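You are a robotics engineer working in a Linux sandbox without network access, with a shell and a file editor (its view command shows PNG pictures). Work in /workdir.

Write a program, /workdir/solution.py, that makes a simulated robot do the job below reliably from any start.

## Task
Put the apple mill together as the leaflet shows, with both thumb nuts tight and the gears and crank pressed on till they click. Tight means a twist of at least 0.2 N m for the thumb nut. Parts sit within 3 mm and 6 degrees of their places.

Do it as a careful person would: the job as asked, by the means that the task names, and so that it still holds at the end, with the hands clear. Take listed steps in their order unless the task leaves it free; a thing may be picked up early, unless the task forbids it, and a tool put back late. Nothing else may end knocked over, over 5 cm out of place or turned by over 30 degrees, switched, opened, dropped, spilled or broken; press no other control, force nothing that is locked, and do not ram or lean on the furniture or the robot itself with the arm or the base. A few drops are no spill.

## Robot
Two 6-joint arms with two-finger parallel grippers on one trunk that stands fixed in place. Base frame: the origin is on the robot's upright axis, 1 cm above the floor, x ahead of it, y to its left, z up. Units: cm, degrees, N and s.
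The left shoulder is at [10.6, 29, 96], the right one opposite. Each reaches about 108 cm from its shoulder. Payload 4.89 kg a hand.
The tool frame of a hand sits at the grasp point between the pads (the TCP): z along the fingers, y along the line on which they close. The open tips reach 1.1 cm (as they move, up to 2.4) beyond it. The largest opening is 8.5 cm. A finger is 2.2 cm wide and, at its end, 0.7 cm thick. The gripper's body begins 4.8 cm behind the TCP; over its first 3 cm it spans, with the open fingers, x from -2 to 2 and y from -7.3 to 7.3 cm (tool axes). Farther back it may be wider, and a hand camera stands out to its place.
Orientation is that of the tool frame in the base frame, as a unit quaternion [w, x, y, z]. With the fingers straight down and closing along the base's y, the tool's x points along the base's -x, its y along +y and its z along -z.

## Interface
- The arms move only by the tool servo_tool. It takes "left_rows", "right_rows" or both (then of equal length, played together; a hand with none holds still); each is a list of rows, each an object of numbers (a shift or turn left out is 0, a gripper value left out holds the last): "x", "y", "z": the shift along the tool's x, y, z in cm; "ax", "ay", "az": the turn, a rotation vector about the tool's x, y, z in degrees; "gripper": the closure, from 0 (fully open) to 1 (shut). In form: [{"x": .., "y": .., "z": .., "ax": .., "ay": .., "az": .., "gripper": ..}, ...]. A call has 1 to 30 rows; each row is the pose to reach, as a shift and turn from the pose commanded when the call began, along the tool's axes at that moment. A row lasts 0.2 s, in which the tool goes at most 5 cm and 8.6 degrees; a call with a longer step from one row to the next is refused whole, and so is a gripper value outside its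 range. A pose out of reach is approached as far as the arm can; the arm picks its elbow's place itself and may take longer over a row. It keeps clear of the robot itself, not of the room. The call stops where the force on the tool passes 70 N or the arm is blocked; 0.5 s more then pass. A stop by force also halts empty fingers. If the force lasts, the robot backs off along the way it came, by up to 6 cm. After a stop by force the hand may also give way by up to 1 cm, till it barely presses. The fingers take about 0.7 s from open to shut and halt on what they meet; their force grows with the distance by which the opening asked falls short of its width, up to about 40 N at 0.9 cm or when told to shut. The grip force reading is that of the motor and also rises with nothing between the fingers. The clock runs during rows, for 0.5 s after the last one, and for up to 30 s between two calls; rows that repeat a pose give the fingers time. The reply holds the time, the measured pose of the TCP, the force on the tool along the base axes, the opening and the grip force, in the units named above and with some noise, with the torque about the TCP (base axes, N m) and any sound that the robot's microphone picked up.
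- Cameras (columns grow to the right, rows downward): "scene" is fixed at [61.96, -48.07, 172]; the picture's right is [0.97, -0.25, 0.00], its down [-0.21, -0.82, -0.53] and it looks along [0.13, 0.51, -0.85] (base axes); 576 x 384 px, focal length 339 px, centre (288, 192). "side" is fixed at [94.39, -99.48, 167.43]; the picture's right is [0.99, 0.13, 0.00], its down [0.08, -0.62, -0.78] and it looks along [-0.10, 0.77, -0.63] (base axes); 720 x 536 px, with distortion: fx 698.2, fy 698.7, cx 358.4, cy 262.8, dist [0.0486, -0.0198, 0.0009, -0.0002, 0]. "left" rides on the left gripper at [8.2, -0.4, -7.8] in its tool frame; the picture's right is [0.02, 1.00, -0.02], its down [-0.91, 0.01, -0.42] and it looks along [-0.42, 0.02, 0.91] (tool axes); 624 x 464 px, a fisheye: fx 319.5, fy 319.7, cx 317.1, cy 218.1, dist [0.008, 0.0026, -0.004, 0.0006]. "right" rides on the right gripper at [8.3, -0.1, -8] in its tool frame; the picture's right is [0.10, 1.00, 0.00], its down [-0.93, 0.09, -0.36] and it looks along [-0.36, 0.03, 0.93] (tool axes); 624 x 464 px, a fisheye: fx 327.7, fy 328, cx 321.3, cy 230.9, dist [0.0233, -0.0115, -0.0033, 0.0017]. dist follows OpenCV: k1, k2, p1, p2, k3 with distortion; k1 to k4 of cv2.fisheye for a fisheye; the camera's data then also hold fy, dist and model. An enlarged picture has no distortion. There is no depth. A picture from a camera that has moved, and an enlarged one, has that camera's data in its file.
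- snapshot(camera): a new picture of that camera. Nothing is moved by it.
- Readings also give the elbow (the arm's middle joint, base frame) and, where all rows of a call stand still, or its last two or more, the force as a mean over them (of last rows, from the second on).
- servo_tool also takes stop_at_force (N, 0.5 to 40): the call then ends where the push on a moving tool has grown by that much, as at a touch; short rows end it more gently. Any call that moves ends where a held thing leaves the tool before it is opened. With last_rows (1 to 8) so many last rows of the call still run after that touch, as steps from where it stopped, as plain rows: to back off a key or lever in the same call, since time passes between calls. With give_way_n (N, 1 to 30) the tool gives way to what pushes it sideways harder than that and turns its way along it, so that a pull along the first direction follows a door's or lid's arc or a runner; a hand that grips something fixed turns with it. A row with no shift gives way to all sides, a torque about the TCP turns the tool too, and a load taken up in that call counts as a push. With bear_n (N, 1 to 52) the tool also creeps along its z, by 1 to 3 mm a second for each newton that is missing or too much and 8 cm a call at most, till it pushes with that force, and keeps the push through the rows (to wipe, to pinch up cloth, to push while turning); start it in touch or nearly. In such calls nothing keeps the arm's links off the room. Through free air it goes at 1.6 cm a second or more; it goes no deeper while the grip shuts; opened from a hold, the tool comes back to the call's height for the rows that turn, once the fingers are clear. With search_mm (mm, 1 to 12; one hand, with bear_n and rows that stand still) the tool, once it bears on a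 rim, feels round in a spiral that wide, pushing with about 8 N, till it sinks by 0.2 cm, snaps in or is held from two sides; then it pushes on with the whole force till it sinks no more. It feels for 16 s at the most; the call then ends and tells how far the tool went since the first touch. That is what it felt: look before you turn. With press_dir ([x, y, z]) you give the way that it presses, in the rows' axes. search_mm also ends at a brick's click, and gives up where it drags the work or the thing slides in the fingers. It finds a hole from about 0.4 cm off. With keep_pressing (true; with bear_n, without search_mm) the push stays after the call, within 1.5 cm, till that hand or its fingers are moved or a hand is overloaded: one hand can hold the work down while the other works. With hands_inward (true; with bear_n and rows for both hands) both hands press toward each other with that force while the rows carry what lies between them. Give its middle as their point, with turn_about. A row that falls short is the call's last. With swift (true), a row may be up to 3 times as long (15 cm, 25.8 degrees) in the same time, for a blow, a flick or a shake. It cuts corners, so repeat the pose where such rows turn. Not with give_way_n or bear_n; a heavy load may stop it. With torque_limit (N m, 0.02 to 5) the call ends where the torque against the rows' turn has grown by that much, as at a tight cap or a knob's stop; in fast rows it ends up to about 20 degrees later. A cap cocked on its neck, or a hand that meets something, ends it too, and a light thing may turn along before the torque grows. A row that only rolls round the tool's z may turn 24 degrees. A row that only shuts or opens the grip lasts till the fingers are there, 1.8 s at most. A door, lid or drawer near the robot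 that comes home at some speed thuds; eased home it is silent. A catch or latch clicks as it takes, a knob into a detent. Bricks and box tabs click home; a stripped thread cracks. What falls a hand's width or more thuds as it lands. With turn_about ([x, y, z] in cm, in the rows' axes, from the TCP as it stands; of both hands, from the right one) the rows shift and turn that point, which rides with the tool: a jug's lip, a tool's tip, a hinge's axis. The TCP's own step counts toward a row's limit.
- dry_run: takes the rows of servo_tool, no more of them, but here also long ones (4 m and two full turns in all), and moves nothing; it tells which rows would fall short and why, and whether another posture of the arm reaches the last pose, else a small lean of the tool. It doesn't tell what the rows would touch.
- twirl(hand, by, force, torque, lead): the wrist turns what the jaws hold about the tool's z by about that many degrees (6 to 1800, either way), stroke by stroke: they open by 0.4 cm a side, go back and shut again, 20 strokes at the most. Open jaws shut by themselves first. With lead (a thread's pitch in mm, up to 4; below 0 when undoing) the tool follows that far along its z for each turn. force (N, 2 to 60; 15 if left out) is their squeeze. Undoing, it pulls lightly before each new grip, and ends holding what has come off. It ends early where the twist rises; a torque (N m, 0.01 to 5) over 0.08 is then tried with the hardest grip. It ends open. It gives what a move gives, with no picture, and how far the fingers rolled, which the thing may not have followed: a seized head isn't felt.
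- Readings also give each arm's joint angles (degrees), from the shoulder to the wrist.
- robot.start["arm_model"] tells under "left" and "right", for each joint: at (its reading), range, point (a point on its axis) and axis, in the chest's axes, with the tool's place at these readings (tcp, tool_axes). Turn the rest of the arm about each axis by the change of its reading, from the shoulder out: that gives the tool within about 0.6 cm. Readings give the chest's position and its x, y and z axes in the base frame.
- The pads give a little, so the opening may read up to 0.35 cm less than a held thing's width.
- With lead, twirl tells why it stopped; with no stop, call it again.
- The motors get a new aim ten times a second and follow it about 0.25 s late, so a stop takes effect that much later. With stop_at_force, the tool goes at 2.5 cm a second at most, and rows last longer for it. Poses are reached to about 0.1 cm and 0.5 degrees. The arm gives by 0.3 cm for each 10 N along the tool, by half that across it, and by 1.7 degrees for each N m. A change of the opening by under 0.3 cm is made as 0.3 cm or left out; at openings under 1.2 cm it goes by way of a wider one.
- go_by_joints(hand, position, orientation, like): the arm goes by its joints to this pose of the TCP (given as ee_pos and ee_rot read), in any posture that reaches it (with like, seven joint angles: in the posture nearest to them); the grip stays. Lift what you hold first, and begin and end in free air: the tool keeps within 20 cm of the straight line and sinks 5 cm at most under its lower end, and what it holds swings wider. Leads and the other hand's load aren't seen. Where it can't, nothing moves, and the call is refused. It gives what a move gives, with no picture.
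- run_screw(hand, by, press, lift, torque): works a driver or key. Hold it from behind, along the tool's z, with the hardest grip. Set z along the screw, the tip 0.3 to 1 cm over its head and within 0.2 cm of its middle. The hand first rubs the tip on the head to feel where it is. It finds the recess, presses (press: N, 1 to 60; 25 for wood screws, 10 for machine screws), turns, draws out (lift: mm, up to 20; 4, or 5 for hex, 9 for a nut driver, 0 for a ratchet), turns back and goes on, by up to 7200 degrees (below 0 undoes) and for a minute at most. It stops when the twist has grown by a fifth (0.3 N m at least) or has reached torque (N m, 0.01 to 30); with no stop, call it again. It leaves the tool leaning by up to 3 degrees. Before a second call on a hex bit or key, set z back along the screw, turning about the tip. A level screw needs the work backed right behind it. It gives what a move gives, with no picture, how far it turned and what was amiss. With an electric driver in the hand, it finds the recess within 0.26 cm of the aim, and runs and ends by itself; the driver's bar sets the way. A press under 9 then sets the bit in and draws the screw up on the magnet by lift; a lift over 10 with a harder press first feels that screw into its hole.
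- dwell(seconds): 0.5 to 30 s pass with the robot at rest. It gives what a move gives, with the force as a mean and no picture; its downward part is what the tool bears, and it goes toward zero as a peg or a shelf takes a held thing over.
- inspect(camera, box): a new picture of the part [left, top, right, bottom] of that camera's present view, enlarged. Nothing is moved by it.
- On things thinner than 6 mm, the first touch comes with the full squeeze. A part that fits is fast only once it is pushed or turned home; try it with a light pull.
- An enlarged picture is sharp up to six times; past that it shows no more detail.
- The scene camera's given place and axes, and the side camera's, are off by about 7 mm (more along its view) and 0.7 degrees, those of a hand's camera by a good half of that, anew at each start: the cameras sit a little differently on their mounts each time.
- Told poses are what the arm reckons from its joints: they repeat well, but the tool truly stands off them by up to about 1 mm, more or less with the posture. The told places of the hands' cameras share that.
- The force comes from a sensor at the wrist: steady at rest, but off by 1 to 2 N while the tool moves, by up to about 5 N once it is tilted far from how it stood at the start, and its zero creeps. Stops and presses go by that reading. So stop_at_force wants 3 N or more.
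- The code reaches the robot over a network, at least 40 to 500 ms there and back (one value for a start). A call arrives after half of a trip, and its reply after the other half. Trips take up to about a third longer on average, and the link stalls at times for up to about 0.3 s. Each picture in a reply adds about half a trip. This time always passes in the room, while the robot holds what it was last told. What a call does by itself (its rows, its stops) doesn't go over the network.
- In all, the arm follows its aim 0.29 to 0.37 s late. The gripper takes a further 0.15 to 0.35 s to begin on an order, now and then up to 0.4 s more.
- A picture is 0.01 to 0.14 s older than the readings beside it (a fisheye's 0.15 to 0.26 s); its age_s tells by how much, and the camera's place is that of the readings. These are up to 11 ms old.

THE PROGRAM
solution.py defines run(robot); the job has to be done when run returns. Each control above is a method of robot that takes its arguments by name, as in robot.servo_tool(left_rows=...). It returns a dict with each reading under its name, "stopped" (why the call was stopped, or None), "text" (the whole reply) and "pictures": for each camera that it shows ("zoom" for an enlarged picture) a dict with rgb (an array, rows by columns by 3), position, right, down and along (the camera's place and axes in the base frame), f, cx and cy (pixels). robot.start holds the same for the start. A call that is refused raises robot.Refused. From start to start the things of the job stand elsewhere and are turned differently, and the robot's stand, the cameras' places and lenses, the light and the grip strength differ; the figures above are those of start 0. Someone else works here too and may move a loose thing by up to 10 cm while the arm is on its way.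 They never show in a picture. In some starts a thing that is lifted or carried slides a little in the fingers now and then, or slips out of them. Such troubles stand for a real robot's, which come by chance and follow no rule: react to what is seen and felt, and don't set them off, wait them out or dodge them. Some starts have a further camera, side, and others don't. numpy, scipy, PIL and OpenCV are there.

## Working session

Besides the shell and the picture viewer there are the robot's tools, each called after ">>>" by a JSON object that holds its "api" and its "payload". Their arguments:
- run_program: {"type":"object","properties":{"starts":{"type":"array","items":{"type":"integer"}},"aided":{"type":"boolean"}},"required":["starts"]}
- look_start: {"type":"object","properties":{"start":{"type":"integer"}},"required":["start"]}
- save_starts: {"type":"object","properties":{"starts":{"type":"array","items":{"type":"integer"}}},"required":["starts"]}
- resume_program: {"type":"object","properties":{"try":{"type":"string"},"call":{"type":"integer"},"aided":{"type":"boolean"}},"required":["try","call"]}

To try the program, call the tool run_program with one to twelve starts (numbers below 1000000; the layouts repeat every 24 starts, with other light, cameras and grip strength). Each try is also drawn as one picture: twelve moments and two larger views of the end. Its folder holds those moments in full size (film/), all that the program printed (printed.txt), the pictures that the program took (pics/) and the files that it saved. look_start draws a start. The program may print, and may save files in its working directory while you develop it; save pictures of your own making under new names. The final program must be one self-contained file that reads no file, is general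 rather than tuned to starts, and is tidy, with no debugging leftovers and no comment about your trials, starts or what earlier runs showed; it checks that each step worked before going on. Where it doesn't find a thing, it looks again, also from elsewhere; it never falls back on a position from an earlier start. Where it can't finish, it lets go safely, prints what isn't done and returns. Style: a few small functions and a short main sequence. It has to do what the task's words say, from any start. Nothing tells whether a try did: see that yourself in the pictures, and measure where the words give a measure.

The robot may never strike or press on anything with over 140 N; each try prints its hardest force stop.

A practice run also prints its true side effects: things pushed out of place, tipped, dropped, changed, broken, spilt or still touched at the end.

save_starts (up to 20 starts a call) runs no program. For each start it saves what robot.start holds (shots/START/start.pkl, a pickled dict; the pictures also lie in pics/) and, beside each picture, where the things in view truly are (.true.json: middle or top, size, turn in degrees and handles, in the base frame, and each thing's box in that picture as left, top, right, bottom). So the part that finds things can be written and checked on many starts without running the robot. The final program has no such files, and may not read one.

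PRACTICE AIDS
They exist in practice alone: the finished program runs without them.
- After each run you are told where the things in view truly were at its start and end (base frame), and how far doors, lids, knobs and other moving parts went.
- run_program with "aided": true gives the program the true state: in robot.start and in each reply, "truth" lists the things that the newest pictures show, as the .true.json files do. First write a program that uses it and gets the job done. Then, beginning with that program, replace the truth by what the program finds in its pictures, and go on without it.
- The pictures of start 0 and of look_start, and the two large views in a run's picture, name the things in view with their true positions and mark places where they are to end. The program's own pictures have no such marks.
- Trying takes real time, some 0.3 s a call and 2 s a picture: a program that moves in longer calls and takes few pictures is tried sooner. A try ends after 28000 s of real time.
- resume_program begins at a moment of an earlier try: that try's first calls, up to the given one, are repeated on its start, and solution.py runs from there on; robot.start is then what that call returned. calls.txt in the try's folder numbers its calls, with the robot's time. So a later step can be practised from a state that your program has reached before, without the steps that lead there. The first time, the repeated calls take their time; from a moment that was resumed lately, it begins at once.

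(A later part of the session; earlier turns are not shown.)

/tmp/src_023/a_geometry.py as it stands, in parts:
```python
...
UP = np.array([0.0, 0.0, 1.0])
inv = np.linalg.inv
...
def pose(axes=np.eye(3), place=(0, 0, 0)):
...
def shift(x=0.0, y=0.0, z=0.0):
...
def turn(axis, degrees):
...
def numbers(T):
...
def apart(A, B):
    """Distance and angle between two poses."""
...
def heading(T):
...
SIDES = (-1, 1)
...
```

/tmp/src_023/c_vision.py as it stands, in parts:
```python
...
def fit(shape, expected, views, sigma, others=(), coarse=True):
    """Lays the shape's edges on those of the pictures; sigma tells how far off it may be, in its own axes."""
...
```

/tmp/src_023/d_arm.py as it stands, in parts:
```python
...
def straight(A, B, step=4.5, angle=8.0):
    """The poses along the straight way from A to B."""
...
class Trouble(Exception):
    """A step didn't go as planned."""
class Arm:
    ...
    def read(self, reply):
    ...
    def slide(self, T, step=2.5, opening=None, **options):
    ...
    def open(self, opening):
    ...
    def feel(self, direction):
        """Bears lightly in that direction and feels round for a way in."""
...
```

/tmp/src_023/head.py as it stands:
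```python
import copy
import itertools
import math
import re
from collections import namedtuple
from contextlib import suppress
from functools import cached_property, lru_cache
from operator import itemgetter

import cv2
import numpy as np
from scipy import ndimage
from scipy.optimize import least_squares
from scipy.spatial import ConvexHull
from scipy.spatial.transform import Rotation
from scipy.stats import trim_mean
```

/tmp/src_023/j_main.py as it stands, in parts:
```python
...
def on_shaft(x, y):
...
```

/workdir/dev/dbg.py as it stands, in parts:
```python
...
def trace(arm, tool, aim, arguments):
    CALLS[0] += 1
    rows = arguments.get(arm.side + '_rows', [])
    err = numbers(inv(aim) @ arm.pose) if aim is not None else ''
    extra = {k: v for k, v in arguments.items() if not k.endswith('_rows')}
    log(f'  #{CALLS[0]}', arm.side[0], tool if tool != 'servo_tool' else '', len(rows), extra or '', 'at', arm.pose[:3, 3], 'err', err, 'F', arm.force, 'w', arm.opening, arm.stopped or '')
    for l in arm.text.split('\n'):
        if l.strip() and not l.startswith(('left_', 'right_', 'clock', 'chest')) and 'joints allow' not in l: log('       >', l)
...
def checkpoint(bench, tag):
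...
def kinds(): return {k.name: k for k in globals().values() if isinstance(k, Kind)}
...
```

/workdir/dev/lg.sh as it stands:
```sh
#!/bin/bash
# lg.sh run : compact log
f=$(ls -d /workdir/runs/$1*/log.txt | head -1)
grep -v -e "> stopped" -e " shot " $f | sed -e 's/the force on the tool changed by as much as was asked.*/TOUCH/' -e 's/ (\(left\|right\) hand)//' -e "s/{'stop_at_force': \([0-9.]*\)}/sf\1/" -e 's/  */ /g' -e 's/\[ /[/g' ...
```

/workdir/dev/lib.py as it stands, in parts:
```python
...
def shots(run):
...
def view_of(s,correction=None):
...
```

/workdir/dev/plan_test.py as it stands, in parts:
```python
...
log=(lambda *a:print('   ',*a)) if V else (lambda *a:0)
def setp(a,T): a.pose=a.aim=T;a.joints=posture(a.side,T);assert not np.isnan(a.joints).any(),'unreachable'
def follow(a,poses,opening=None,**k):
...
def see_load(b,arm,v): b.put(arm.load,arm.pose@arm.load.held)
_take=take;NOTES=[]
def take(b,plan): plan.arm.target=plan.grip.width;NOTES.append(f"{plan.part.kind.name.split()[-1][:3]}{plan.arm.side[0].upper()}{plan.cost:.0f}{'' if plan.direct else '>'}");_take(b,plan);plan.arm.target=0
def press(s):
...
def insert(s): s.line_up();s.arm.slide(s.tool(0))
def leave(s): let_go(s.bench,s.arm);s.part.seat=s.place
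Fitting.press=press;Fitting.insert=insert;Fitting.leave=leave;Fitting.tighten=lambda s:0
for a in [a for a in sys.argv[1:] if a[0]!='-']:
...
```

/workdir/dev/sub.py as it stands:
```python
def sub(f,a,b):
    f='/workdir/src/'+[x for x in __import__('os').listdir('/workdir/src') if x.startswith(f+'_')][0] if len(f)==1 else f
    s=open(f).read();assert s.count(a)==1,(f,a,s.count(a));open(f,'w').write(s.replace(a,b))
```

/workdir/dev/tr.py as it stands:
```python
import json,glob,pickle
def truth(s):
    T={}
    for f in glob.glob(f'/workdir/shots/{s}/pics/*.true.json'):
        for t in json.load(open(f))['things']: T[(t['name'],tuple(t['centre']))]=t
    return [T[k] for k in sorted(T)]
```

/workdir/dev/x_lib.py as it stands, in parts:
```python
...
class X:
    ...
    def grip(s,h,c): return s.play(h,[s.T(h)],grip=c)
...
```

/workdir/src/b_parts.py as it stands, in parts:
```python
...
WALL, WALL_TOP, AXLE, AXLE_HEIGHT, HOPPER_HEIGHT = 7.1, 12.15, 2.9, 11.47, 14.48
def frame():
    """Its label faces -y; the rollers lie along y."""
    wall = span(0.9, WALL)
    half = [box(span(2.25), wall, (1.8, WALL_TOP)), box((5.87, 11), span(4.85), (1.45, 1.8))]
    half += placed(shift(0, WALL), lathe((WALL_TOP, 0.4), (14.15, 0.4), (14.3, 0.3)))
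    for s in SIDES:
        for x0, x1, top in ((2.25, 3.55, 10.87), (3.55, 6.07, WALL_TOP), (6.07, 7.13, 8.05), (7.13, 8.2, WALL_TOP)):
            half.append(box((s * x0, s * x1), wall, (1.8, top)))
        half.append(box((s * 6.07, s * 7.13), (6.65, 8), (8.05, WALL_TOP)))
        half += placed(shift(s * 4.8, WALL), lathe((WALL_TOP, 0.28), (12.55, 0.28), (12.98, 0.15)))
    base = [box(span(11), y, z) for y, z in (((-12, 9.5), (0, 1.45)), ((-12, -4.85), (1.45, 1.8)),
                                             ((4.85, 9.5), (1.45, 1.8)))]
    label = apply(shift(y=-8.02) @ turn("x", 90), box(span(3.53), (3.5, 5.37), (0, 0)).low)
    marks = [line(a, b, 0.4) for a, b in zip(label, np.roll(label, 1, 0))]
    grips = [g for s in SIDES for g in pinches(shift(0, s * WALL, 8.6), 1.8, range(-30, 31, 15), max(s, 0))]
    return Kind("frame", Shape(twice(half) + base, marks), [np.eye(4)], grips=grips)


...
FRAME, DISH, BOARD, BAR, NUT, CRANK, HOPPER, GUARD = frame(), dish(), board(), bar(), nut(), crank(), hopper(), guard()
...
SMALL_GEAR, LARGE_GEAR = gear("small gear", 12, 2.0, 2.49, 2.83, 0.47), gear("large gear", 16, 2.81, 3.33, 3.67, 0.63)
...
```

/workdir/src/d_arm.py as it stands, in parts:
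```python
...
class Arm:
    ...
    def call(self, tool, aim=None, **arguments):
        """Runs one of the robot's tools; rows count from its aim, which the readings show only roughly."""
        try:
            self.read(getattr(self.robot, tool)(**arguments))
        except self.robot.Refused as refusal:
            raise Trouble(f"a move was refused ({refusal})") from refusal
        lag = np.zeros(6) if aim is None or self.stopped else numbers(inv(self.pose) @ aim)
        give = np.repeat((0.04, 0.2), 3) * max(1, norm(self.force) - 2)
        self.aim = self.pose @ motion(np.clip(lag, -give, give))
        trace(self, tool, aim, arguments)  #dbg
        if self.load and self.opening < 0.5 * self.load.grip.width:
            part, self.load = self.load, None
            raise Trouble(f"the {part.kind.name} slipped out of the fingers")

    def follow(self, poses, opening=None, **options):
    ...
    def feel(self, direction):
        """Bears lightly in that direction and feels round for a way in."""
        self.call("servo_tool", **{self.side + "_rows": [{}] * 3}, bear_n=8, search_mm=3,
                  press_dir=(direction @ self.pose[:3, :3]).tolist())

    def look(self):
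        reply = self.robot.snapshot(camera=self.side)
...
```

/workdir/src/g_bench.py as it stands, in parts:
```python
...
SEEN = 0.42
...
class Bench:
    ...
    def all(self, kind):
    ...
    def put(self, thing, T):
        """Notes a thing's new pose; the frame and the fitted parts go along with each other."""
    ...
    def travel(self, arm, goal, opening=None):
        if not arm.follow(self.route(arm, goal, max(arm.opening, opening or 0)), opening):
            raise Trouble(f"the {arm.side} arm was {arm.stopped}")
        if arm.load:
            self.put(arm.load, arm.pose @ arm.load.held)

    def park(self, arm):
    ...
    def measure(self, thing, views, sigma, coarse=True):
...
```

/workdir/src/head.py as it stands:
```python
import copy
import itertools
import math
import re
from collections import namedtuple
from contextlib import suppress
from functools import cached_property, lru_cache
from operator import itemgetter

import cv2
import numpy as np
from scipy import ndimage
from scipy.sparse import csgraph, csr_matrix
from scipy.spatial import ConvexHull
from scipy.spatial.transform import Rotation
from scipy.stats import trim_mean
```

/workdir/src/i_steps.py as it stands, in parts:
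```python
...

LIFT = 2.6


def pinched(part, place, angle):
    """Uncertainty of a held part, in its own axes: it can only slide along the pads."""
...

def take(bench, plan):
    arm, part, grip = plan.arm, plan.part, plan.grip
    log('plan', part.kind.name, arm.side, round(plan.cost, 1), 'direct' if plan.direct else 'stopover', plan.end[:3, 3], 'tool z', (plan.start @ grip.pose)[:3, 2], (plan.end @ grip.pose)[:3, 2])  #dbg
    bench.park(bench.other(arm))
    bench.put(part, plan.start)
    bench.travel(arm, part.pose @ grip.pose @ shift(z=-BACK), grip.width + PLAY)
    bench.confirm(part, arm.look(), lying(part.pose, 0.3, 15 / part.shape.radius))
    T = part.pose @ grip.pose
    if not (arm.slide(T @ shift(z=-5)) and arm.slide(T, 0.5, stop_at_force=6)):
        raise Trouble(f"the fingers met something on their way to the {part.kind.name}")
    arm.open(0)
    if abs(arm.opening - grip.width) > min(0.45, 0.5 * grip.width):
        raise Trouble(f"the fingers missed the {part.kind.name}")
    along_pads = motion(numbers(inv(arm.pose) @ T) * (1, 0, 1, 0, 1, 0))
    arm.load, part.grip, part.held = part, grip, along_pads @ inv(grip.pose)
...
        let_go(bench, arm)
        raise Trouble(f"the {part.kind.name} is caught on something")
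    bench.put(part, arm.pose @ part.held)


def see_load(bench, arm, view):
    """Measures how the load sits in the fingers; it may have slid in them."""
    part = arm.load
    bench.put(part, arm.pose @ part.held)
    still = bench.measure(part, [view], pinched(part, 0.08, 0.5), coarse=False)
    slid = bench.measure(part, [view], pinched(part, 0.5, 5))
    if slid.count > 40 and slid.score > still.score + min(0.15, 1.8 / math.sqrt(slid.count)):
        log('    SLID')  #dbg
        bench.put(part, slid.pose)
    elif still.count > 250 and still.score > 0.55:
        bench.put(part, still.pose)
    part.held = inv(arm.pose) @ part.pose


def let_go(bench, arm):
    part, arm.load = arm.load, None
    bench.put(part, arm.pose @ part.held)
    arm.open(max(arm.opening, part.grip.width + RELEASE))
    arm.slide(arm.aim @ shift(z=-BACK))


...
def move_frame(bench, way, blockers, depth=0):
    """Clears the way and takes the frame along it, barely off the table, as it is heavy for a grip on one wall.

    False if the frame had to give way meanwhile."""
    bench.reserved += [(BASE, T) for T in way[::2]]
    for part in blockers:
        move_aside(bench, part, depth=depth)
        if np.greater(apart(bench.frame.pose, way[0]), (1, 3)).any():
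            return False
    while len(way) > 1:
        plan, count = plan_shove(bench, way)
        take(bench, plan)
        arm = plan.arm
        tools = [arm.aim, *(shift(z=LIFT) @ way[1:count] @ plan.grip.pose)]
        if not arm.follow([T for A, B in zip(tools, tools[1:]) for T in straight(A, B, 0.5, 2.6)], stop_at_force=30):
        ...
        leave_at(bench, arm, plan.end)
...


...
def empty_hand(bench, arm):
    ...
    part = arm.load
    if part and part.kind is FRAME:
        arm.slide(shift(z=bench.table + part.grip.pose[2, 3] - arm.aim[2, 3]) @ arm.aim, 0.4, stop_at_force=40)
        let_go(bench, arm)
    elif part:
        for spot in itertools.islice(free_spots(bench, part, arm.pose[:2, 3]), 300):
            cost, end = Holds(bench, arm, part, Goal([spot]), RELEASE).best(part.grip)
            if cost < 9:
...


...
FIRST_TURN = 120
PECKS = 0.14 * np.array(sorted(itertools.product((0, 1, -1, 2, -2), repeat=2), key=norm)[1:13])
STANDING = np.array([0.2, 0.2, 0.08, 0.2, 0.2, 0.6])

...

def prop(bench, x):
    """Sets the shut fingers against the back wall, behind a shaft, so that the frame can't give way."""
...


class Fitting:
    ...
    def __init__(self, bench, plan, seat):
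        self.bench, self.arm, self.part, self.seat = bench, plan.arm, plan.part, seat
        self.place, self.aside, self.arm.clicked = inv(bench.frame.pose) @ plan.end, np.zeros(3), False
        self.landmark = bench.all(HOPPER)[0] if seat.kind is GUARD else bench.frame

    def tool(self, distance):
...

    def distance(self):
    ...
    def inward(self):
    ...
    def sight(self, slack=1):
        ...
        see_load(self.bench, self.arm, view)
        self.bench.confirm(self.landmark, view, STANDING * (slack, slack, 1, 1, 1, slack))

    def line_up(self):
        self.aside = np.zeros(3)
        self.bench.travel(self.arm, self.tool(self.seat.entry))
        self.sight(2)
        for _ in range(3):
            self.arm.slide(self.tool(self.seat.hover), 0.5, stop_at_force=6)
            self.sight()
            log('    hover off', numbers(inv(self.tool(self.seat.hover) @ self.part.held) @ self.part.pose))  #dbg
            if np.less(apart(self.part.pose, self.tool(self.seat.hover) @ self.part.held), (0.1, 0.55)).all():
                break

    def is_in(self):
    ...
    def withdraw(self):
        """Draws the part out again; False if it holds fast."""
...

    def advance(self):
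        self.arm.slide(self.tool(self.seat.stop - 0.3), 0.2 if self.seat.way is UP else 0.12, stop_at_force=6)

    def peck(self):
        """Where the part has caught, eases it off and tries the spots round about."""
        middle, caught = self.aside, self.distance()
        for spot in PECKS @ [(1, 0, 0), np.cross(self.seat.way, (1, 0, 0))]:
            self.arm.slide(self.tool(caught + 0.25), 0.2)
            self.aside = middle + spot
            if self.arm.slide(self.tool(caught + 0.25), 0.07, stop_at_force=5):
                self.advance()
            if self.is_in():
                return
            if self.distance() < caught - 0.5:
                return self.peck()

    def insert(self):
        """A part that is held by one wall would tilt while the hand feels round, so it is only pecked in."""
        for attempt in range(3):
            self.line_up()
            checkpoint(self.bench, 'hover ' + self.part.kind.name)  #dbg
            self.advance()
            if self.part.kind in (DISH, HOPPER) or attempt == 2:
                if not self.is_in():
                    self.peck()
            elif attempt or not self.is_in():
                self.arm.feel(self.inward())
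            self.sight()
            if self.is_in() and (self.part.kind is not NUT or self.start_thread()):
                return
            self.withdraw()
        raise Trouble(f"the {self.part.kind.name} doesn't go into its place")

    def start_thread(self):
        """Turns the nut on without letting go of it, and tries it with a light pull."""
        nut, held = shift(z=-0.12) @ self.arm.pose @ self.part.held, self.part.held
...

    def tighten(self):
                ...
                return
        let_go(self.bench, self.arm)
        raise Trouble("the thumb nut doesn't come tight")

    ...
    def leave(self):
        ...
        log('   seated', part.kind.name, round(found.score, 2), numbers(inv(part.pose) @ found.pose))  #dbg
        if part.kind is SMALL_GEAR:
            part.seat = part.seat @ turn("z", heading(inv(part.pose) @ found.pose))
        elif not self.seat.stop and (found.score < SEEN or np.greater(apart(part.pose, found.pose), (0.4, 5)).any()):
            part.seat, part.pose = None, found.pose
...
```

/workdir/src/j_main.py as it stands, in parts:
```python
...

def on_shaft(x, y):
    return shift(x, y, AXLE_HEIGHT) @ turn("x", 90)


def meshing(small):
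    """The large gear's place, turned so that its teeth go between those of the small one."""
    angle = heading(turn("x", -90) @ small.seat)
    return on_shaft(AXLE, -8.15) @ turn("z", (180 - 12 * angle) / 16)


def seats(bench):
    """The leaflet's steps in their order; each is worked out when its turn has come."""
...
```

```bash
cd /workdir && dev/lg.sh 024_start0 150 | grep -B8 "seated small"; dev/lg.sh 024_start0 400 | sed "s/{'bear.*}/FEEL/" | cut -c1-170 | grep -B6 -A17 "hover large"
```

```text
 849 #340 r 2 at [68.44 -5.93 85.55] err [-.76 -.06 -.61 .05 -.81 .18] F [-4.1 -25.8 -3.1] w 2.2 
 849 > heard: snap
 853 #341 r 2 at [68.44 -5.95 85.53] err [-.03 0 . -.05 .1 -.11] F [-.9 -1.3 -2.9] w 2.2 
 859 #342 l 6 at [64.61 19.8 84.04] err [-.02 -.02 -.01 .37 -.02 .29] F [. 1. -1.3] w .0 
 862 #343 r 1 at [68.44 -5.95 85.54] err [-.02 0 0 .03 .03 -.08] F [-.9 -.9 .] w 3.15 
 863 #344 r 5 at [68.96 -11.62 92.52] err [-.04 -.01 -.01 -.1 -.05 .05] F [-.9 -.3 -.6] w 3.15 
 865 fit frame .72 344 [-.01 .08 -.02 .06 -.01 -.11]
 865 fit small gear .41 287 [-.05 -.1 .05 -1.1 -.74 -2.75]
 865 seated small gear .41 [-.05 -.1 .05 -1.1 -.74 -2.75]
 893 fit frame .67 315 [.02 .09 . .03 -.18 -.34]
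 896 #355 r 7 sf6 at [74.8 -10.88 85.66] err [-.03 -.02 -.03 .08 -.15 .03] F [-.7 -1.3 -3.4] w 2.2 
 898 fit large gear .57 175 [. -.02 -.04 .12 .11 -.2]
 898 fit large gear .59 168 [.02 -.02 -.13 .08 .28 -.15]
 898 fit frame .69 329 [-.03 . -.03 .04 -.11 .09]
 898 hover off [-.05 .06 -.02 .11 . -.02]
 898 checkpoint 356 hover large gear
 913 #357 r 30 sf6 at [74.5 -7.28 85.63] err [-.06 -.05 -.02 -.02 -.06 .16] F [-1. -1.1 -3.8] w 2.2 
 918 #358 r 17 sf6 at [74.47 -6.97 85.62] err [1.16 -.06 -1.05 .03 .06 .11] F [-.6 -2.1 -4.1] w 2.2 stopped in row 7: TOUCH
 918 distance 1.47
 969 #359 r 3 FEEL at [74.84 -6.77 85.74] err F [-9.3 -11.2 -6.3] w 2.2 
 969 > the right tool went since the first touch: [.35, .2, .11]
 971 fit large gear .63 166 [.03 -.04 .03 -.04 -.1 -.12]
 971 fit large gear .63 165 [.06 -.04 .03 -.07 -1.36 -.08]
 971 fit frame .71 322 [.09 0 .01 .02 -.05 .19]
 971 distance 1.3
 976 #361 r 30 sf4 at [74.82 -6.78 85.7] err [-3.41 -.09 2.87 -.02 .05 .19] F [-1.4 -1.7 -4.4] w 2.2 stopped in row 4: TOUCH
 993 #362 r 30 sf4 at [75.28 -11.23 85.78] err [-.03 -.04 -.07 -.02 .04 -.07] F [-.6 -.5 -3.3] w 2.2 
 998 #363 r 16 sf4 at [75.48 -13.42 85.73] err [-.02 -.05 -.01 -.02 .04 -.07] F [-.8 -.1 -3.2] w 2.2 
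 998 TROUBLE there is no free way for the right arm
 1006 #364 r 26 at [75.68 -12.77 79.94] err [-.01 .08 .03 .09 .13 -.28] F [-1.3 .3 -2.3] w 2.2 
 1008 fit large gear .65 175 [.04 -.03 .02 .05 -.19 -.08]
 1008 fit large gear .65 172 [.07 -.03 -.01 .03 -1.1 -.05]
 1011 #366 r 6 sf6 at [75.61 -12.77 77.57] err [.04 .03 .04 .09 .13 -.28] F [-1.1 -.1 -2.4] w 2.2 
--
 1111 fit frame .83 299 [.03 -.05 0 .05 -.01 .32]
 1114 #410 r 7 sf6 at [75.03 -10.89 85.57] err [.05 .02 .04 -.21 .09 .24] F [-.5 -1. -3.1] w 2.4 
 1115 fit large gear .55 339 [.09 -.02 .08 -.03 .21 .11]
 1115 fit large gear .56 322 [.12 -.03 .09 .03 .27 .21]
 1115 fit frame .85 255 [-.01 -.03 .02 -.06 .02 .1]
 1115 hover off [.06 -.08 .01 -.4 .05 .2]
 1115 checkpoint 411 hover large gear
 1128 #412 r 30 sf6 at [74.7 -7.45 85.47] err [-.05 .05 .01 -.32 -.15 .26] F [-.5 -1.3 -4.6] w 2.4 
 1133 #413 r 18 sf6 at [74.63 -6.93 85.45] err [-1.19 .03 -.94 -.01 .1 -.33] F [-.6 -2.2 -4.] w 2.4 stopped in row 8: TOUCH
 1133 distance 1.42
 1169 #414 r 3 FEEL at [74.52 -5.63 85.54] err F [-.9 -2.4 -4.8] w 2.4 stopped in row 3: it sank and bears again, or is held from two sides; the commanded pose is now the
 1169 > the right tool went since the first touch: [-.15, 1.25, .08]
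 1171 fit large gear .55 311 [-.01 .01 .05 .28 -.04 .41]
 1171 fit large gear .54 307 [-.02 .01 .05 .28 -.05 .43]
 1171 fit frame .77 113 [. -.03 .01 -.02 .02 .14]
 1171 distance .08
 1175 #416 r 2 at [74.56 -5.6 85.53] err [-.31 .03 -.24 -.07 -.01 .] F [-1.6 -12. -4.9] w 2.4 
 1178 #417 r 2 at [74.55 -5.62 85.52] err [-.02 -.01 0 .1 .25 -.07] F [-1.1 -3. -5.] w 2.4 
 1180 fit large gear .55 309 [-.01 .01 .05 .29 -.14 .42]
 1180 fit large gear .55 295 [-.01 .01 .05 .31 -.27 .45]
 1180 fit frame .82 112 [-.04 .01 0 -.05 .03 .03]
 1186 #419 l 1 at [40.08 67.96 112.97] err [-.03 -.08 .03 -.19 .17 -.13] F [-.2 .1 .] w .0 
 1201 #420 l 24 at [67.97 20.4 83.05] err [.17 .05 .06 -.07 .15 -.27] F [.4 1.6 -1.2] w .0 
 1208 #421 l 9 sf5 at [70.57 17.83 81.5] err [.06 .02 .03 -.24 .22 -.34] F [. 1.7 -1.9] w .0 
```

```bash
cd /workdir && for r in runs/01[3-9]* runs/02*; do r=${r#runs/}; dev/br.sh $r 2>/dev/null | grep "dish.* d[-.0-9]\|gear.* d[-.0-9]" | sed "s/^/$r /" | cut -c1-170; done; dev/lg.sh 024_start0 200 >/dev/null; grep -n "shot" runs/024_start0/log.txt | grep "#345 \|#432 \|#360 "; cat dev/see.py
```

```text
017_start3 77 pulp dish left .0 direct d.34 FEEL [.09, .13, -.23] d.02 seat .6 [.09 .01 -.02 .38 -.37 -.22] @50 
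019_start3 4 small gear left 5.5 direct d.12 d.11 HEARD: SNAP seat .46 [-.01 -.03 .06 -.2 .61 .62] @173 
019_start3 57 large gear left 6.0 direct d.05 d-.0 HEARD: SNAP seat .47 [-.01 .06 0 .22 .57 .58] @193 
022_start10 257 pulp dish left .1 direct d.72 FEEL [-.42, .11, -.01] SLID d.17 seat .5 [.09 -.07 -.01 -.18 -.37 .08] @130 
022_start10 1116 small gear left 6.8 direct d.05 d.07 HEARD: SNAP seat .47 [.03 .03 .07 -.45 .53 -.4] @309 
022_start10 1249 large gear left 5.9 direct d2.04 FEEL [-.01, -.09, -.18] d-.03 HEARD: SNAP seat .47 [-.06 -.03 -.01 -.44 -.91 -1.96] @348 
023_start0 206 pulp dish left .0 direct d.0 d-.02 seat .62 [-.05 .03 -.06 -.04 -.01 -.21] @75 
023_start0 816 small gear left 5.5 direct d.28 d.25 HEARD: SNAP seat .61 [-.05 -.04 .05 .15 -.61 .13] @323 
023_start0 966 large gear left 6.0 direct d.13 d.06 HEARD: SNAP seat .43 [-.01 -.06 .02 .39 1.01 .05] @361 
023_start2 367 pulp dish left .0 direct d.05 d.08 seat .6 [-.05 -.05 -.02 -.22 -.13 .13] @133 
023_start2 1032 small gear left 5.5 direct d.16 d.12 HEARD: SNAP seat .45 [-.01 -.08 .01 .12 .51 -.04] @334 
023_start2 1162 large gear left 6.0 direct d.48 FEEL [-.06, .04, .4] d.09 HEARD: SNAP seat .45 [.05 -.06 -.04 .18 1.08 -.12] @365 
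023_start4 202 pulp dish left .0 direct d.05 d.04 seat .55 [-.07 .05 . -.74 .99 .26] @75 
023_start4 655 small gear left 5.5 direct d.07 d.05 HEARD: SNAP seat .47 [-.04 -.05 . .07 .38 1.04] @242 
023_start4 711 large gear left 5.9 direct d.08 d.04 HEARD: SNAP seat .44 [.01 .04 0 -.38 -.2 .28] @262 
024_start0 287 pulp dish left .0 direct d.44 d.43 d.47 d.46 d.4 d.44 d.45 d.42 d.44 d.46 d.44 d.44 d.17 d.16 seat .52 [-.12 .03 .27 -.05 .79 -.29] @166 
024_start0 731 small gear right 5.5 direct d.15 d.13 HEARD: SNAP seat .41 [-.05 -.1 .05 -1.1 -.74 -2.75] @345 
024_start0 865 large gear right 5.9 direct d1.47 FEEL [.35, .2, .11] d1.3 TROUBLE there is no free way for the right arm @400 
024_start0 1088 large gear right 5.9 direct d1.42 FEEL [-.15, 1.25, .08] d.08 HEARD: SNAP seat .38 [-.05 -.01 .01 1.12 -.74 1.77] @432 
664:  865   #345 r shot 96
696:  971   #360 r shot 100
809: 1255   #432 r shot 122
# see.py run shot[:zoom]... : overlays of the fits made on those shots
exec(open('/workdir/dev/lib.py').read())
run=glob.glob(f'/workdir/runs/{sys.argv[1]}*')[0].split('/')[-1];L=shots(run);FT=pickle.load(open(f'/workdir/runs/{run}/states.pkl','rb'))['fits'];K=kinds();ims=[]
for a in sys.argv[2:]:
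    raw=a.endswith('r');a=a.rstrip('r');n,k=(a.split(':')+['1'])[:2];n=int(n);k=float(k);v=view_of(L[n]);fs={f['name']:f for f in FT if f['shot']==n}
    items=[(K[f['name']].shape,f['pose']) for f in fs.values()]
    im=draw(v,[] if raw else items,k=k)
    if k>1:
        small=min(items,key=lambda i:i[0].radius) if items else None
        c=v.project(apply(small[1],small[0].middle[None]))[0] if small else v.project(apply(L[n]['pose'],np.array([[0,0,2.]])))[0]
        x,y=np.clip(c*k-(312,232),0,np.array(im.shape[1::-1])-(624,464)).astype(int);im=im[y:y+464,x:x+624].copy()
    cv2.putText(im,str(n),(5,18),0,.6,(255,255,0),2);ims.append(im)
sheet(ims,min(len(ims),2 if len(ims)<5 else 3),sc=1 if len(ims)<5 else .8)
```

```bash
cd /workdir && python3 dev/see.py 024_start0 96:3 100:1.6 100:1.6r 122:2.5
```

```text
(no output)
```

View /tmp/m.png

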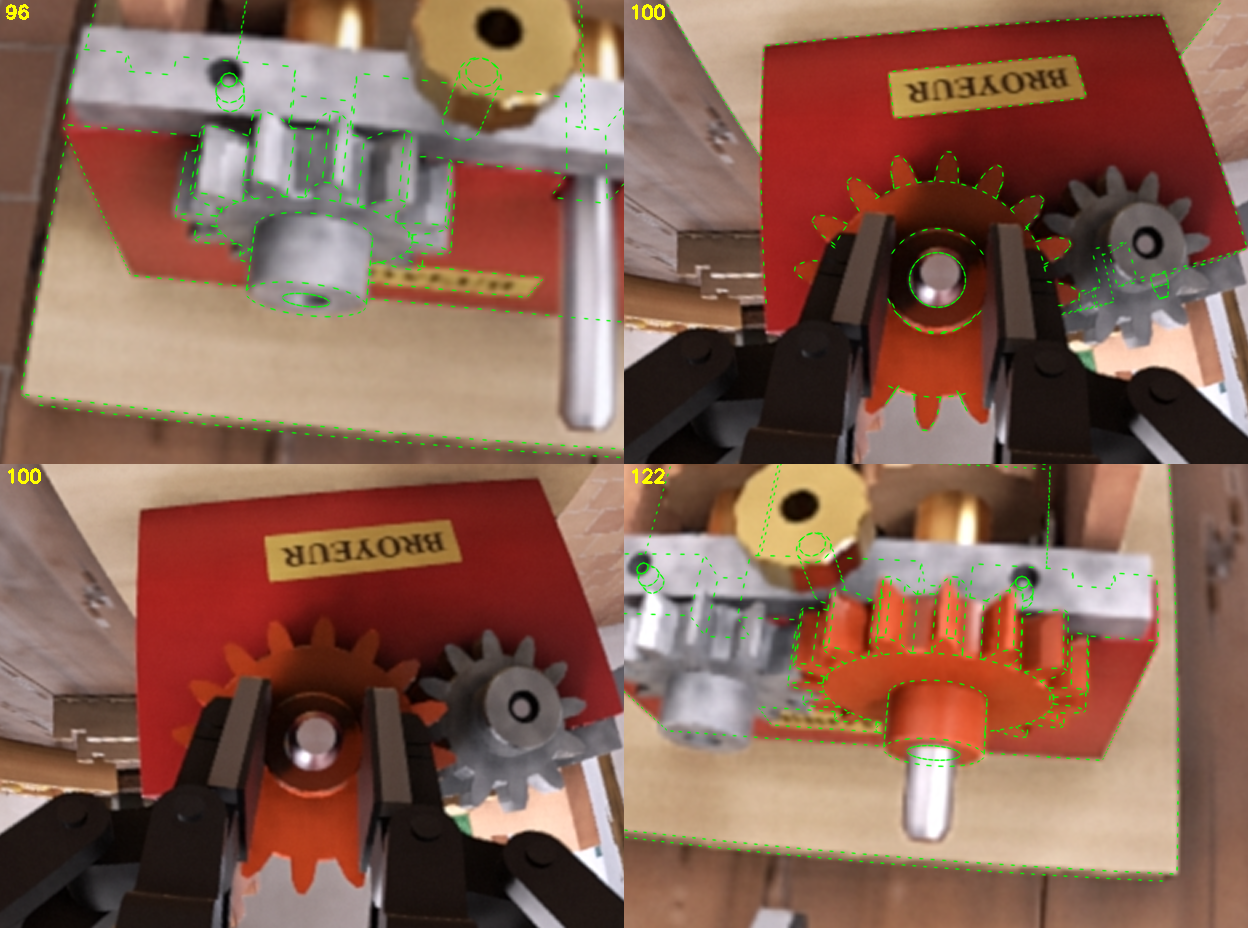

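```bash
cd /workdir && cat > /tmp/t.py <<'E'
exec(open('/workdir/dev/lib.py').read())
for run in ('024_start0','023_start0','023_start2','023_start4','022_start10'):
    L=shots(run);S=pickle.load(open(f'/workdir/runs/{run}/states.pkl','rb'));FT=S['fits'];K=kinds()
    c,st=[(c,s) for c,s in S['states'].items() if s['tag']=='done small gear'][0]
    seats=[(K[n].shape,seat,n) for n,T,seat,g in st['things'] if seat is not None]
    n0=[i for i,s in enumerate(L) if s['call']==c][0]
    for n in range(n0,n0+6):
        fs={f['name']:f['pose'] for f in FT if f['shot']==n}
        if 'frame' not in fs: continue
        F=fs['frame'];oth=[(sh,F@s) for sh,s,nm in seats if nm!='small gear']+[(K[k].shape,T) for k,T in fs.items() if k!='small gear']
        E=F@[s for sh,s,nm in seats if nm=='small gear'][0]
        r=[fit(SMALL_GEAR.shape,E@turn('z',a),[view_of(L[n])],(.1,.1,.1,1,1,3),oth,False) for a in range(-12,13,4)]
        b=max(r,key=lambda f:f.score)
        print(run,n,b.count,round(b.score,2),numbers(inv(E)@b.pose),[round(f.score,2) for f in r])
E
python3 /tmp/t.py
```

```text
024_start0 96 289 0.46 [ 0.01 -0.03  0.07  0.29 -0.57 -4.38] [0.34, 0.45, 0.46, 0.42, 0.31, 0.3, 0.33]
024_start0 98 129 0.69 [-0.02 -0.03  0.    0.39  0.24 -4.42] [0.49, 0.68, 0.69, 0.68, 0.4, 0.52, 0.51]
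024_start0 99 167 0.66 [ 0.01 -0.03  0.    0.31  0.28 -4.57] [0.58, 0.63, 0.66, 0.64, 0.43, 0.48, 0.49]
024_start0 100 276 0.55 [ 0.   -0.06  0.    0.42  0.42 -1.03] [0.36, 0.31, 0.54, 0.55, 0.54, 0.31, 0.35]
023_start0 102 341 0.6 [-0.03 -0.04  0.02  0.11 -0.33  0.28] [0.34, 0.41, 0.6, 0.6, 0.6, 0.56, 0.33]
023_start0 104 292 0.58 [-0.06 -0.01  0.01 -0.22  0.32 -0.03] [0.34, 0.36, 0.56, 0.58, 0.57, 0.39, 0.32]
023_start0 105 288 0.57 [-0.07 -0.03  0.01 -0.14  0.21  0.06] [0.32, 0.3, 0.43, 0.57, 0.55, 0.41, 0.31]
023_start0 106 288 0.58 [-0.08 -0.03  0.01 -0.12  0.25  0.06] [0.34, 0.3, 0.44, 0.58, 0.57, 0.42, 0.31]
023_start0 107 288 0.58 [-0.08 -0.05  0.01 -0.09  0.19  0.15] [0.33, 0.3, 0.44, 0.58, 0.58, 0.42, 0.31]
023_start2 103 297 0.45 [ 0.   -0.07  0.01  0.18  0.33  0.05] [0.37, 0.35, 0.41, 0.45, 0.45, 0.38, 0.36]
023_start2 105 295 0.58 [-0.02 -0.04  0.02  0.17  0.19  0.11] [0.37, 0.33, 0.55, 0.58, 0.58, 0.35, 0.37]
023_start2 106 286 0.58 [-0.02 -0.04 -0.    0.24  0.41 -0.37] [0.38, 0.33, 0.45, 0.58, 0.57, 0.36, 0.35]
023_start2 107 210 0.55 [-0.01  0.03 -0.01 -0.3  -0.09  1.76] [0.44, 0.46, 0.48, 0.55, 0.5, 0.45, 0.41]
023_start2 108 214 0.56 [ 0.01  0.03 -0.03 -0.15 -0.09  3.56] [0.42, 0.44, 0.45, 0.48, 0.56, 0.49, 0.43]
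023_start4 76 293 0.47 [-0.01 -0.03 -0.01  0.27  0.32  0.68] [0.36, 0.31, 0.4, 0.47, 0.47, 0.41, 0.36]
023_start4 78 284 0.61 [-0.06 -0.02  0.04  0.23  0.16 -0.06] [0.37, 0.36, 0.59, 0.61, 0.59, 0.37, 0.33]
023_start4 79 289 0.54 [-0.06 -0.02  0.03  0.12  0.31 -0.22] [0.31, 0.3, 0.46, 0.54, 0.52, 0.35, 0.31]
023_start4 80 238 0.49 [-0.03 -0.05 -0.    0.04  0.33 -0.33] [0.36, 0.37, 0.43, 0.49, 0.47, 0.41, 0.31]
023_start4 81 285 0.49 [-0.01 -0.06  0.    0.05  0.16 -0.42] [0.39, 0.36, 0.47, 0.49, 0.49, 0.43, 0.36]
022_start10 90 300 0.47 [ 0.02  0.02  0.06 -0.48  0.26 -0.63] [0.38, 0.36, 0.47, 0.47, 0.44, 0.36, 0.36]
022_start10 92 297 0.57 [ 0.02  0.04 -0.01 -0.25  0.37 -0.49] [0.36, 0.42, 0.57, 0.56, 0.47, 0.36, 0.37]
022_start10 93 292 0.56 [ 0.03  0.04 -0.01 -0.22  0.38 -0.53] [0.39, 0.42, 0.56, 0.55, 0.48, 0.37, 0.38]
022_start10 94 221 0.58 [ 0.03  0.02 -0.02 -0.25  0.26 -0.49] [0.43, 0.51, 0.55, 0.58, 0.53, 0.4, 0.42]
022_start10 95 220 0.59 [ 0.01  0.03 -0.02 -0.42  0.15 -0.54] [0.42, 0.51, 0.53, 0.59, 0.54, 0.41, 0.42]
```

```bash
cd /workdir && cat > /tmp/e.py <<'E'
exec(open('dev/sub.py').read())
sub('b','shift(0, s * WALL, 8.6), 1.8','shift(0, s * WALL, 9.9), 1.8')
# lost loads
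sub('d','''        if self.load and self.opening < 0.5 * self.load.grip.width:
            part, self.load = self.load, None
            raise Trouble(f"the {part.kind.name} slipped out of the fingers")
''','''        if self.load:
            self.load.pose = self.pose @ self.load.held
            if self.has_lost_hold():
                raise Trouble(f"the {self.load.kind.name} slipped out of the fingers")

    def has_lost_hold(self):
        return self.opening < 0.5 * self.load.grip.width or "left the tool" in self.stopped
''')
sub('d','''                  press_dir=(direction @ self.pose[:3, :3]).tolist())
''','''                  press_dir=(direction @ self.pose[:3, :3]).tolist())
        self.slide(self.pose)
''')
sub('g','''            raise Trouble(f"the {arm.side} arm was {arm.stopped}")
        if arm.load:
            self.put(arm.load, arm.pose @ arm.load.held)
''','''            raise Trouble(f"the {arm.side} arm was {arm.stopped}")
''')
sub('i','''LIFT = 2.6


''','')
sub('i','''def take(bench, plan):''','''def grasp(bench, plan):''')
sub('i','''    if not arm.slide(shift(z=LIFT) @ arm.aim, 0.5, **({} if part.kind is FRAME else {"stop_at_force": 16})):
        let_go(bench, arm)
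        raise Trouble(f"the {part.kind.name} is caught on something")
    bench.put(part, arm.pose @ part.held)
''','''

def take(bench, plan):
    grasp(bench, plan)
    if not plan.arm.slide(shift(z=3) @ plan.arm.aim, 0.5, stop_at_force=16):
        let_go(plan.arm)
        raise Trouble(f"the {plan.part.kind.name} is caught on something")
''')
sub('i','''    part = arm.load
    bench.put(part, arm.pose @ part.held)
    still''','''    part = arm.load
    part.pose = arm.pose @ part.held
    still''')
sub('i','bench.put(part, slid.pose)','part.pose = slid.pose')
sub('i','bench.put(part, still.pose)','part.pose = still.pose')
sub('i','''def let_go(bench, arm):
    part, arm.load = arm.load, None
    bench.put(part, arm.pose @ part.held)
''','''def let_go(arm):
    part, arm.load = arm.load, None
''')
sub('i','''    """Clears the way and takes the frame along it, barely off the table, as it is heavy for a grip on one wall.

    False if the frame had to give way meanwhile."""''','''    """Clears the way and slides the frame along it; lifted by one wall, it would pry the fingers open.

    False if the frame had to make room meanwhile."""''')
sub('i','''        take(bench, plan)
        arm = plan.arm
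        tools = [arm.aim, *(shift(z=LIFT) @ way[1:count] @ plan.grip.pose)]
        if not arm.follow([T for A, B in zip(tools, tools[1:]) for T in straight(A, B, 0.5, 2.6)], stop_at_force=30):
            raise Trouble("the frame met something")
        arm.slide(plan.end @ plan.grip.pose, 0.4, stop_at_force=40)
''','''        arm, eased = plan.arm, shift(z=0.35)
        grasp(bench, plan)
        arm.slide(eased @ arm.aim)
        tools = [arm.aim, *(eased @ way[1:count] @ plan.grip.pose)]
        if not arm.follow([T for A, B in zip(tools, tools[1:]) for T in straight(A, B, 0.5, 2.6)], stop_at_force=40):
            raise Trouble("the frame met something")
        arm.slide(plan.end @ plan.grip.pose)
''')
sub('i','''    if part and part.kind is FRAME:
        arm.slide(shift(z=bench.table + part.grip.pose[2, 3] - arm.aim[2, 3]) @ arm.aim, 0.4, stop_at_force=40)
        let_go(bench, arm)
    elif part:''','''    if part and part.kind is FRAME:
        let_go(arm)
    elif part and arm.has_lost_hold():
        bench.things.remove(part)
        let_go(arm)
    elif part:''')
for f in 'ij':
    p=[x for x in __import__('glob').glob(f'src/{f}_*')][0];s=open(p).read()
    s=s.replace('let_go(bench, ','let_go(').replace('let_go(self.bench, ','let_go(');open(p,'w').write(s)
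# pecks and meshing
sub('i','''PECKS = 0.14 * np.array(sorted(itertools.product((0, 1, -1, 2, -2), repeat=2), key=norm)[1:13])
''','''SPIRAL = [shift(*turn("z", 137.5 * k)[:2, 0] * 0.065 * math.sqrt(k)) for k in range(2, 22)]
TWISTS = [turn("z", s * angle) for angle in (3, 6, 9, 12) for s in SIDES]
''')
sub('i','plan.end, np.zeros(3), False','plan.end, np.eye(4), False')
sub('i','self.aside = np.zeros(3)','self.aside = np.eye(4)')
sub('i','''        return self.bench.frame.pose @ shift(*self.seat.way * distance + self.aside) @ self.place @ inv(self.part.held)''',
'''        off = self.seat.pose @ shift(z=distance) @ self.aside @ inv(self.seat.pose)
        return self.bench.frame.pose @ off @ self.place @ inv(self.part.held)''')
sub('i','''STANDING * (slack, slack, 1, 1, 1, slack))
''','''STANDING * (slack, slack, 1, 1, 1, slack))
        if self.part.kind is LARGE_GEAR and self.distance() > 3:
            self.mesh(view)

    def mesh(self, view):
        """Sees how the small gear's teeth stand now."""
        small = self.bench.all(SMALL_GEAR)[0]
        found = self.bench.measure(small, [view], (0.08, 0.08, 0.08, 0.5, 0.5, 8))
        if found.score > SEEN:
            small.seat = small.seat @ turn("z", heading(inv(small.pose) @ found.pose))
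            self.place = min(meshing(small) @ LARGE_GEAR.alike, key=lambda T: apart(T, self.place)[1])
''')
s=open('src/i_steps.py').read()
a=s.index('    def advance(self):');b=s.index('    def start_thread')
s=s[:a]+'''    def advance(self):
        self.arm.slide(self.tool(self.seat.stop - 0.3), 0.2 if self.seat.way is UP else 0.12,
                       stop_at_force=3.5 if self.part.kind in HELD_BY_WALL else 6)

    def peck(self, tries):
        """Where the part has caught, eases it off and tries it a little aside."""
        middle, caught = self.aside, self.distance()
        for aside in tries:
            if self.is_in():
                return
            if self.distance() < caught - 0.5:
                return self.peck(tries)
            self.arm.slide(self.tool(caught + 0.25), 0.2)
            self.aside = middle @ aside
            if self.arm.slide(self.tool(caught + 0.25), 0.1, stop_at_force=5):
                self.advance()

    def insert(self):
        for attempt in range(3):
            self.line_up()
            checkpoint(self.bench, 'hover ' + self.part.kind.name)  #dbg
            self.advance()
            if self.part.kind is LARGE_GEAR and 1.1 < self.distance() < 1.7:
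                self.peck(TWISTS)
            if self.part.kind in HELD_BY_WALL or attempt == 2:
                self.peck(SPIRAL)
            elif attempt or not self.is_in():
                self.arm.feel(self.inward())
            self.sight()
            if self.is_in() and (self.part.kind is not NUT or self.start_thread()):
                return
            self.withdraw()
        raise Trouble(f"the {self.part.kind.name} doesn't go into its place")

'''+s[b:]
open('src/i_steps.py','w').write(s)
sub('i','''STANDING = ''','''HELD_BY_WALL = (DISH, HOPPER)  # These would tilt if the hand bore on them to feel round.
STANDING = ''')
sub('i','''        if part.kind is SMALL_GEAR:
            part.seat = part.seat @ turn("z", heading(inv(part.pose) @ found.pose))
        elif not self.seat.stop and (found.score < SEEN or np.greater(apart(part.pose, found.pose), (0.4, 5)).any()):''',
'''        if not self.seat.stop and (found.score < SEEN or np.greater(apart(part.pose, found.pose), (0.28, 5)).any()):''')
m='''def on_shaft(x, y):
    return shift(x, y, AXLE_HEIGHT) @ turn("x", 90)


def meshing(small):
    """The large gear's place, turned so that its teeth go between those of the small one."""
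    angle = heading(turn("x", -90) @ small.seat)
    return on_shaft(AXLE, -8.15) @ turn("z", (180 - 12 * angle) / 16)


'''
sub('j',m,'');sub('i','def prop(',m+'def prop(')
E
python3 /tmp/e.py; sed -i 's/^_take=take;NOTES/_take=grasp;NOTES/; s/^def take(b,plan)/def grasp(b,plan)/; s/let_go(s.bench,s.arm)/let_go(s.arm)/; s/^def setp(a,T): a.pose=a.aim=T;/def setp(a,T):\n    if a.load: a.load.pose=T@a.load.held\n    a.pose=a.aim=T;/' dev/plan_test.py; timeout 100 python3 dev/plan_test.py 7; cat /tmp/only_frame.py; cp /tmp/only_frame.py dev/; sed -i "s/'F', arm.force, 'w'/'F', arm.force, 'M', re.search(arm.side + r'_torque: (.*)', arm.text)[1].replace(',', ''), 'w'/" dev/dbg.py; python3 - <<'E'
import pickle
print(pickle.load(open('/workdir/shots/0/start.pkl','rb'))['text'][:400])
E
python3 build.py dev/only_frame.py dev/wrap.py
```

```text
import traceback
def run(robot):
    try:
        bench = Bench(robot)
        persist(bench, stand_frame); clear_hands(bench); checkpoint(bench, 'stood')
    except Exception: log(traceback.format_exc()); print(traceback.format_exc()[-600:])
    dump()
clock: 0.0
left_ee_pos: [59.4, 46.66, 101.96]
left_ee_rot: [0.0, -0.001, 1.0, 0.0]
left_contact_force: [0.0, 0.0, 0.0]
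left_torque: [0.0, 0.0, 0.0]
left_gripper_width: 8.53
left_gripper_force: 0.2
left_joint angles: [-19.5, 6.2, 0.0, 101.7, 108.0, 89.9, -19.4]
left_elbow: [10.6, 42.89, 138.21]
right_ee_pos: [54.8, -11.99, 106.11]
right_ee_rot: [0.0, 0.003, 1.0, 0.001]
right_contact_force: [0.0, 0.
1911 linesTraceback (most recent call last):
  File "/workdir/dev/plan_test.py", line 28, in <module>
    for seat in seats(b): mount(b,seat)
                          ~~~~~^^^^^^^^
  File "/workdir/src/i_steps.py", line 364, in mount
    fitting.insert()
    ~~~~~~~~~~~~~~^^
  File "/workdir/dev/plan_test.py", line 20, in insert
    def insert(s): s.line_up();s.arm.slide(s.tool(0))
                   ~~~~~~~~~^^
  File "/workdir/src/i_steps.py", line 243, in line_up
    self.sight(2)
    ~~~~~~~~~~^^^
  File "/workdir/src/i_steps.py", line 230, in sight
    self.mesh(view)
    ~~~~~~~~~^^^^^^
  File "/workdir/src/i_steps.py", line 235, in mesh
    found = self.bench.measure(small, [view], (0.08, 0.08, 0.08, 0.5, 0.5, 8))
  File "/workdir/src/g_bench.py", line 121, in measure
    found = fit(thing.shape, thing.pose, views, sigma, self.besides(thing), coarse)
  File "/workdir/src/c_vision.py", line 147, in fit
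    scans = [Scan(view, edges, T, sigma * share) for view, edges in visible()]
                                                                    ~~~~~~~^^
  File "/workdir/src/c_vision.py", line 144, in visible
    return [(view, edges) for view in views for edges in [view.edges(shape, T, others)] if len(edges) > 5]
                                                          ^^^^^^^^^^
AttributeError: 'NoneType' object has no attribute 'edges'
```

```bash
cd /workdir && sed -i 's/Fitting.tighten=lambda s:0/Fitting.tighten=lambda s:0;Fitting.mesh=lambda s,v:0/' dev/plan_test.py; timeout 100 python3 dev/plan_test.py 7
```

```text
7 [ 91. -27.] -94 -> [ 78. -21.] -12 nutR0 fraR0 disR3 rolR0 rolR3 boaL2 boaR1 barR2 barR2 nutR1 nutR1 geaR5 geaR6 craR19> craR8 hopL2 guaL2 ok 9 s
```

>>> {"api": "resume_program", "payload": {"try": "024_start1", "call": 119, "aided": true}}

```text
start 1: the program ran to its end; ended at 557 s after 107 calls; force stops 0; side effects: none; picture: runs/025_start1/film.png
truly, at the start (base frame, cm): mill frame middle [93.2, -19.0, 81.0], turned -14.0 degrees; pulp dish middle [73.7, 4.2, 76.1], turned -108.0 degrees; long roller middle [88.2, -42.6, 77.8], turned -105.0 degrees; short roller middle [91.7, -34.2, 77.8], turned -105.0 degrees; scraper board middle [81.7, 16.7, 78.2], turned -112.0 degrees; bearing bar middle [77.8, -56.5, 74.5], turned -29.0 degrees; scraper board middle [78.7, 23.0, 78.2], turned -94.0 degrees; bearing bar middle [80.0, -70.1, 74.5], turned -146.0 degrees; hopper middle [101.4, 11.3, 78.1], turned 11.0 degrees; finger guard middle [95.4, 35.2, 75.0], turned 54.0 degrees; large gear middle [62.7, -56.7, 75.3], turned 27.0 degrees; small gear middle [104.4, -3.5, 75.3], turned 62.0 degrees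; crank middle [67.8, -13.4, 75.1], turned -17.0 degrees; thumb nut middle [59.4, -37.8, 74.9], turned 129.0 degrees; thumb nut middle [84.1, 0.0, 74.9], turned 69.0 degrees; roller rest middle [91.0, -38.8, 76.0], turned -105.0 degrees
truly, at the end (base frame, cm): mill frame middle [72.9, -13.9, 81.0], turned -21.0 degrees; pulp dish middle [57.0, -74.9, 76.1], turned -20.0 degrees; long roller middle [88.2, -42.6, 77.8], turned -105.0 degrees; short roller middle [91.7, -34.2, 77.8], turned -105.0 degrees; scraper board middle [90.0, 39.0, 78.2], turned -35.0 degrees; bearing bar middle [77.8, -56.5, 74.5], turned -29.0 degrees; scraper board middle [102.0, 27.0, 78.2], turned -59.0 degrees; bearing bar middle [80.0, -70.1, 74.5], turned -146.0 degrees; hopper middle [102.0, -75.0, 78.1], turned -22.0 degrees; finger guard middle [95.4, 35.2, 75.0], turned 54.0 degrees; large gear middle [62.7, -56.7, 75.3], turned 27.0 degrees; small gear middle [96.0, -14.9, 75.3], turned 30.0 degrees; crank middle [82.0, 42.9, 75.1], turned 56.0 degrees; thumb nut middle [59.4, -37.8, 74.9], turned 129.0 degrees; thumb nut middle [54.0, -63.0, 74.9], turned 117.0 degrees
Mishap: the frame is not where it was.
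```

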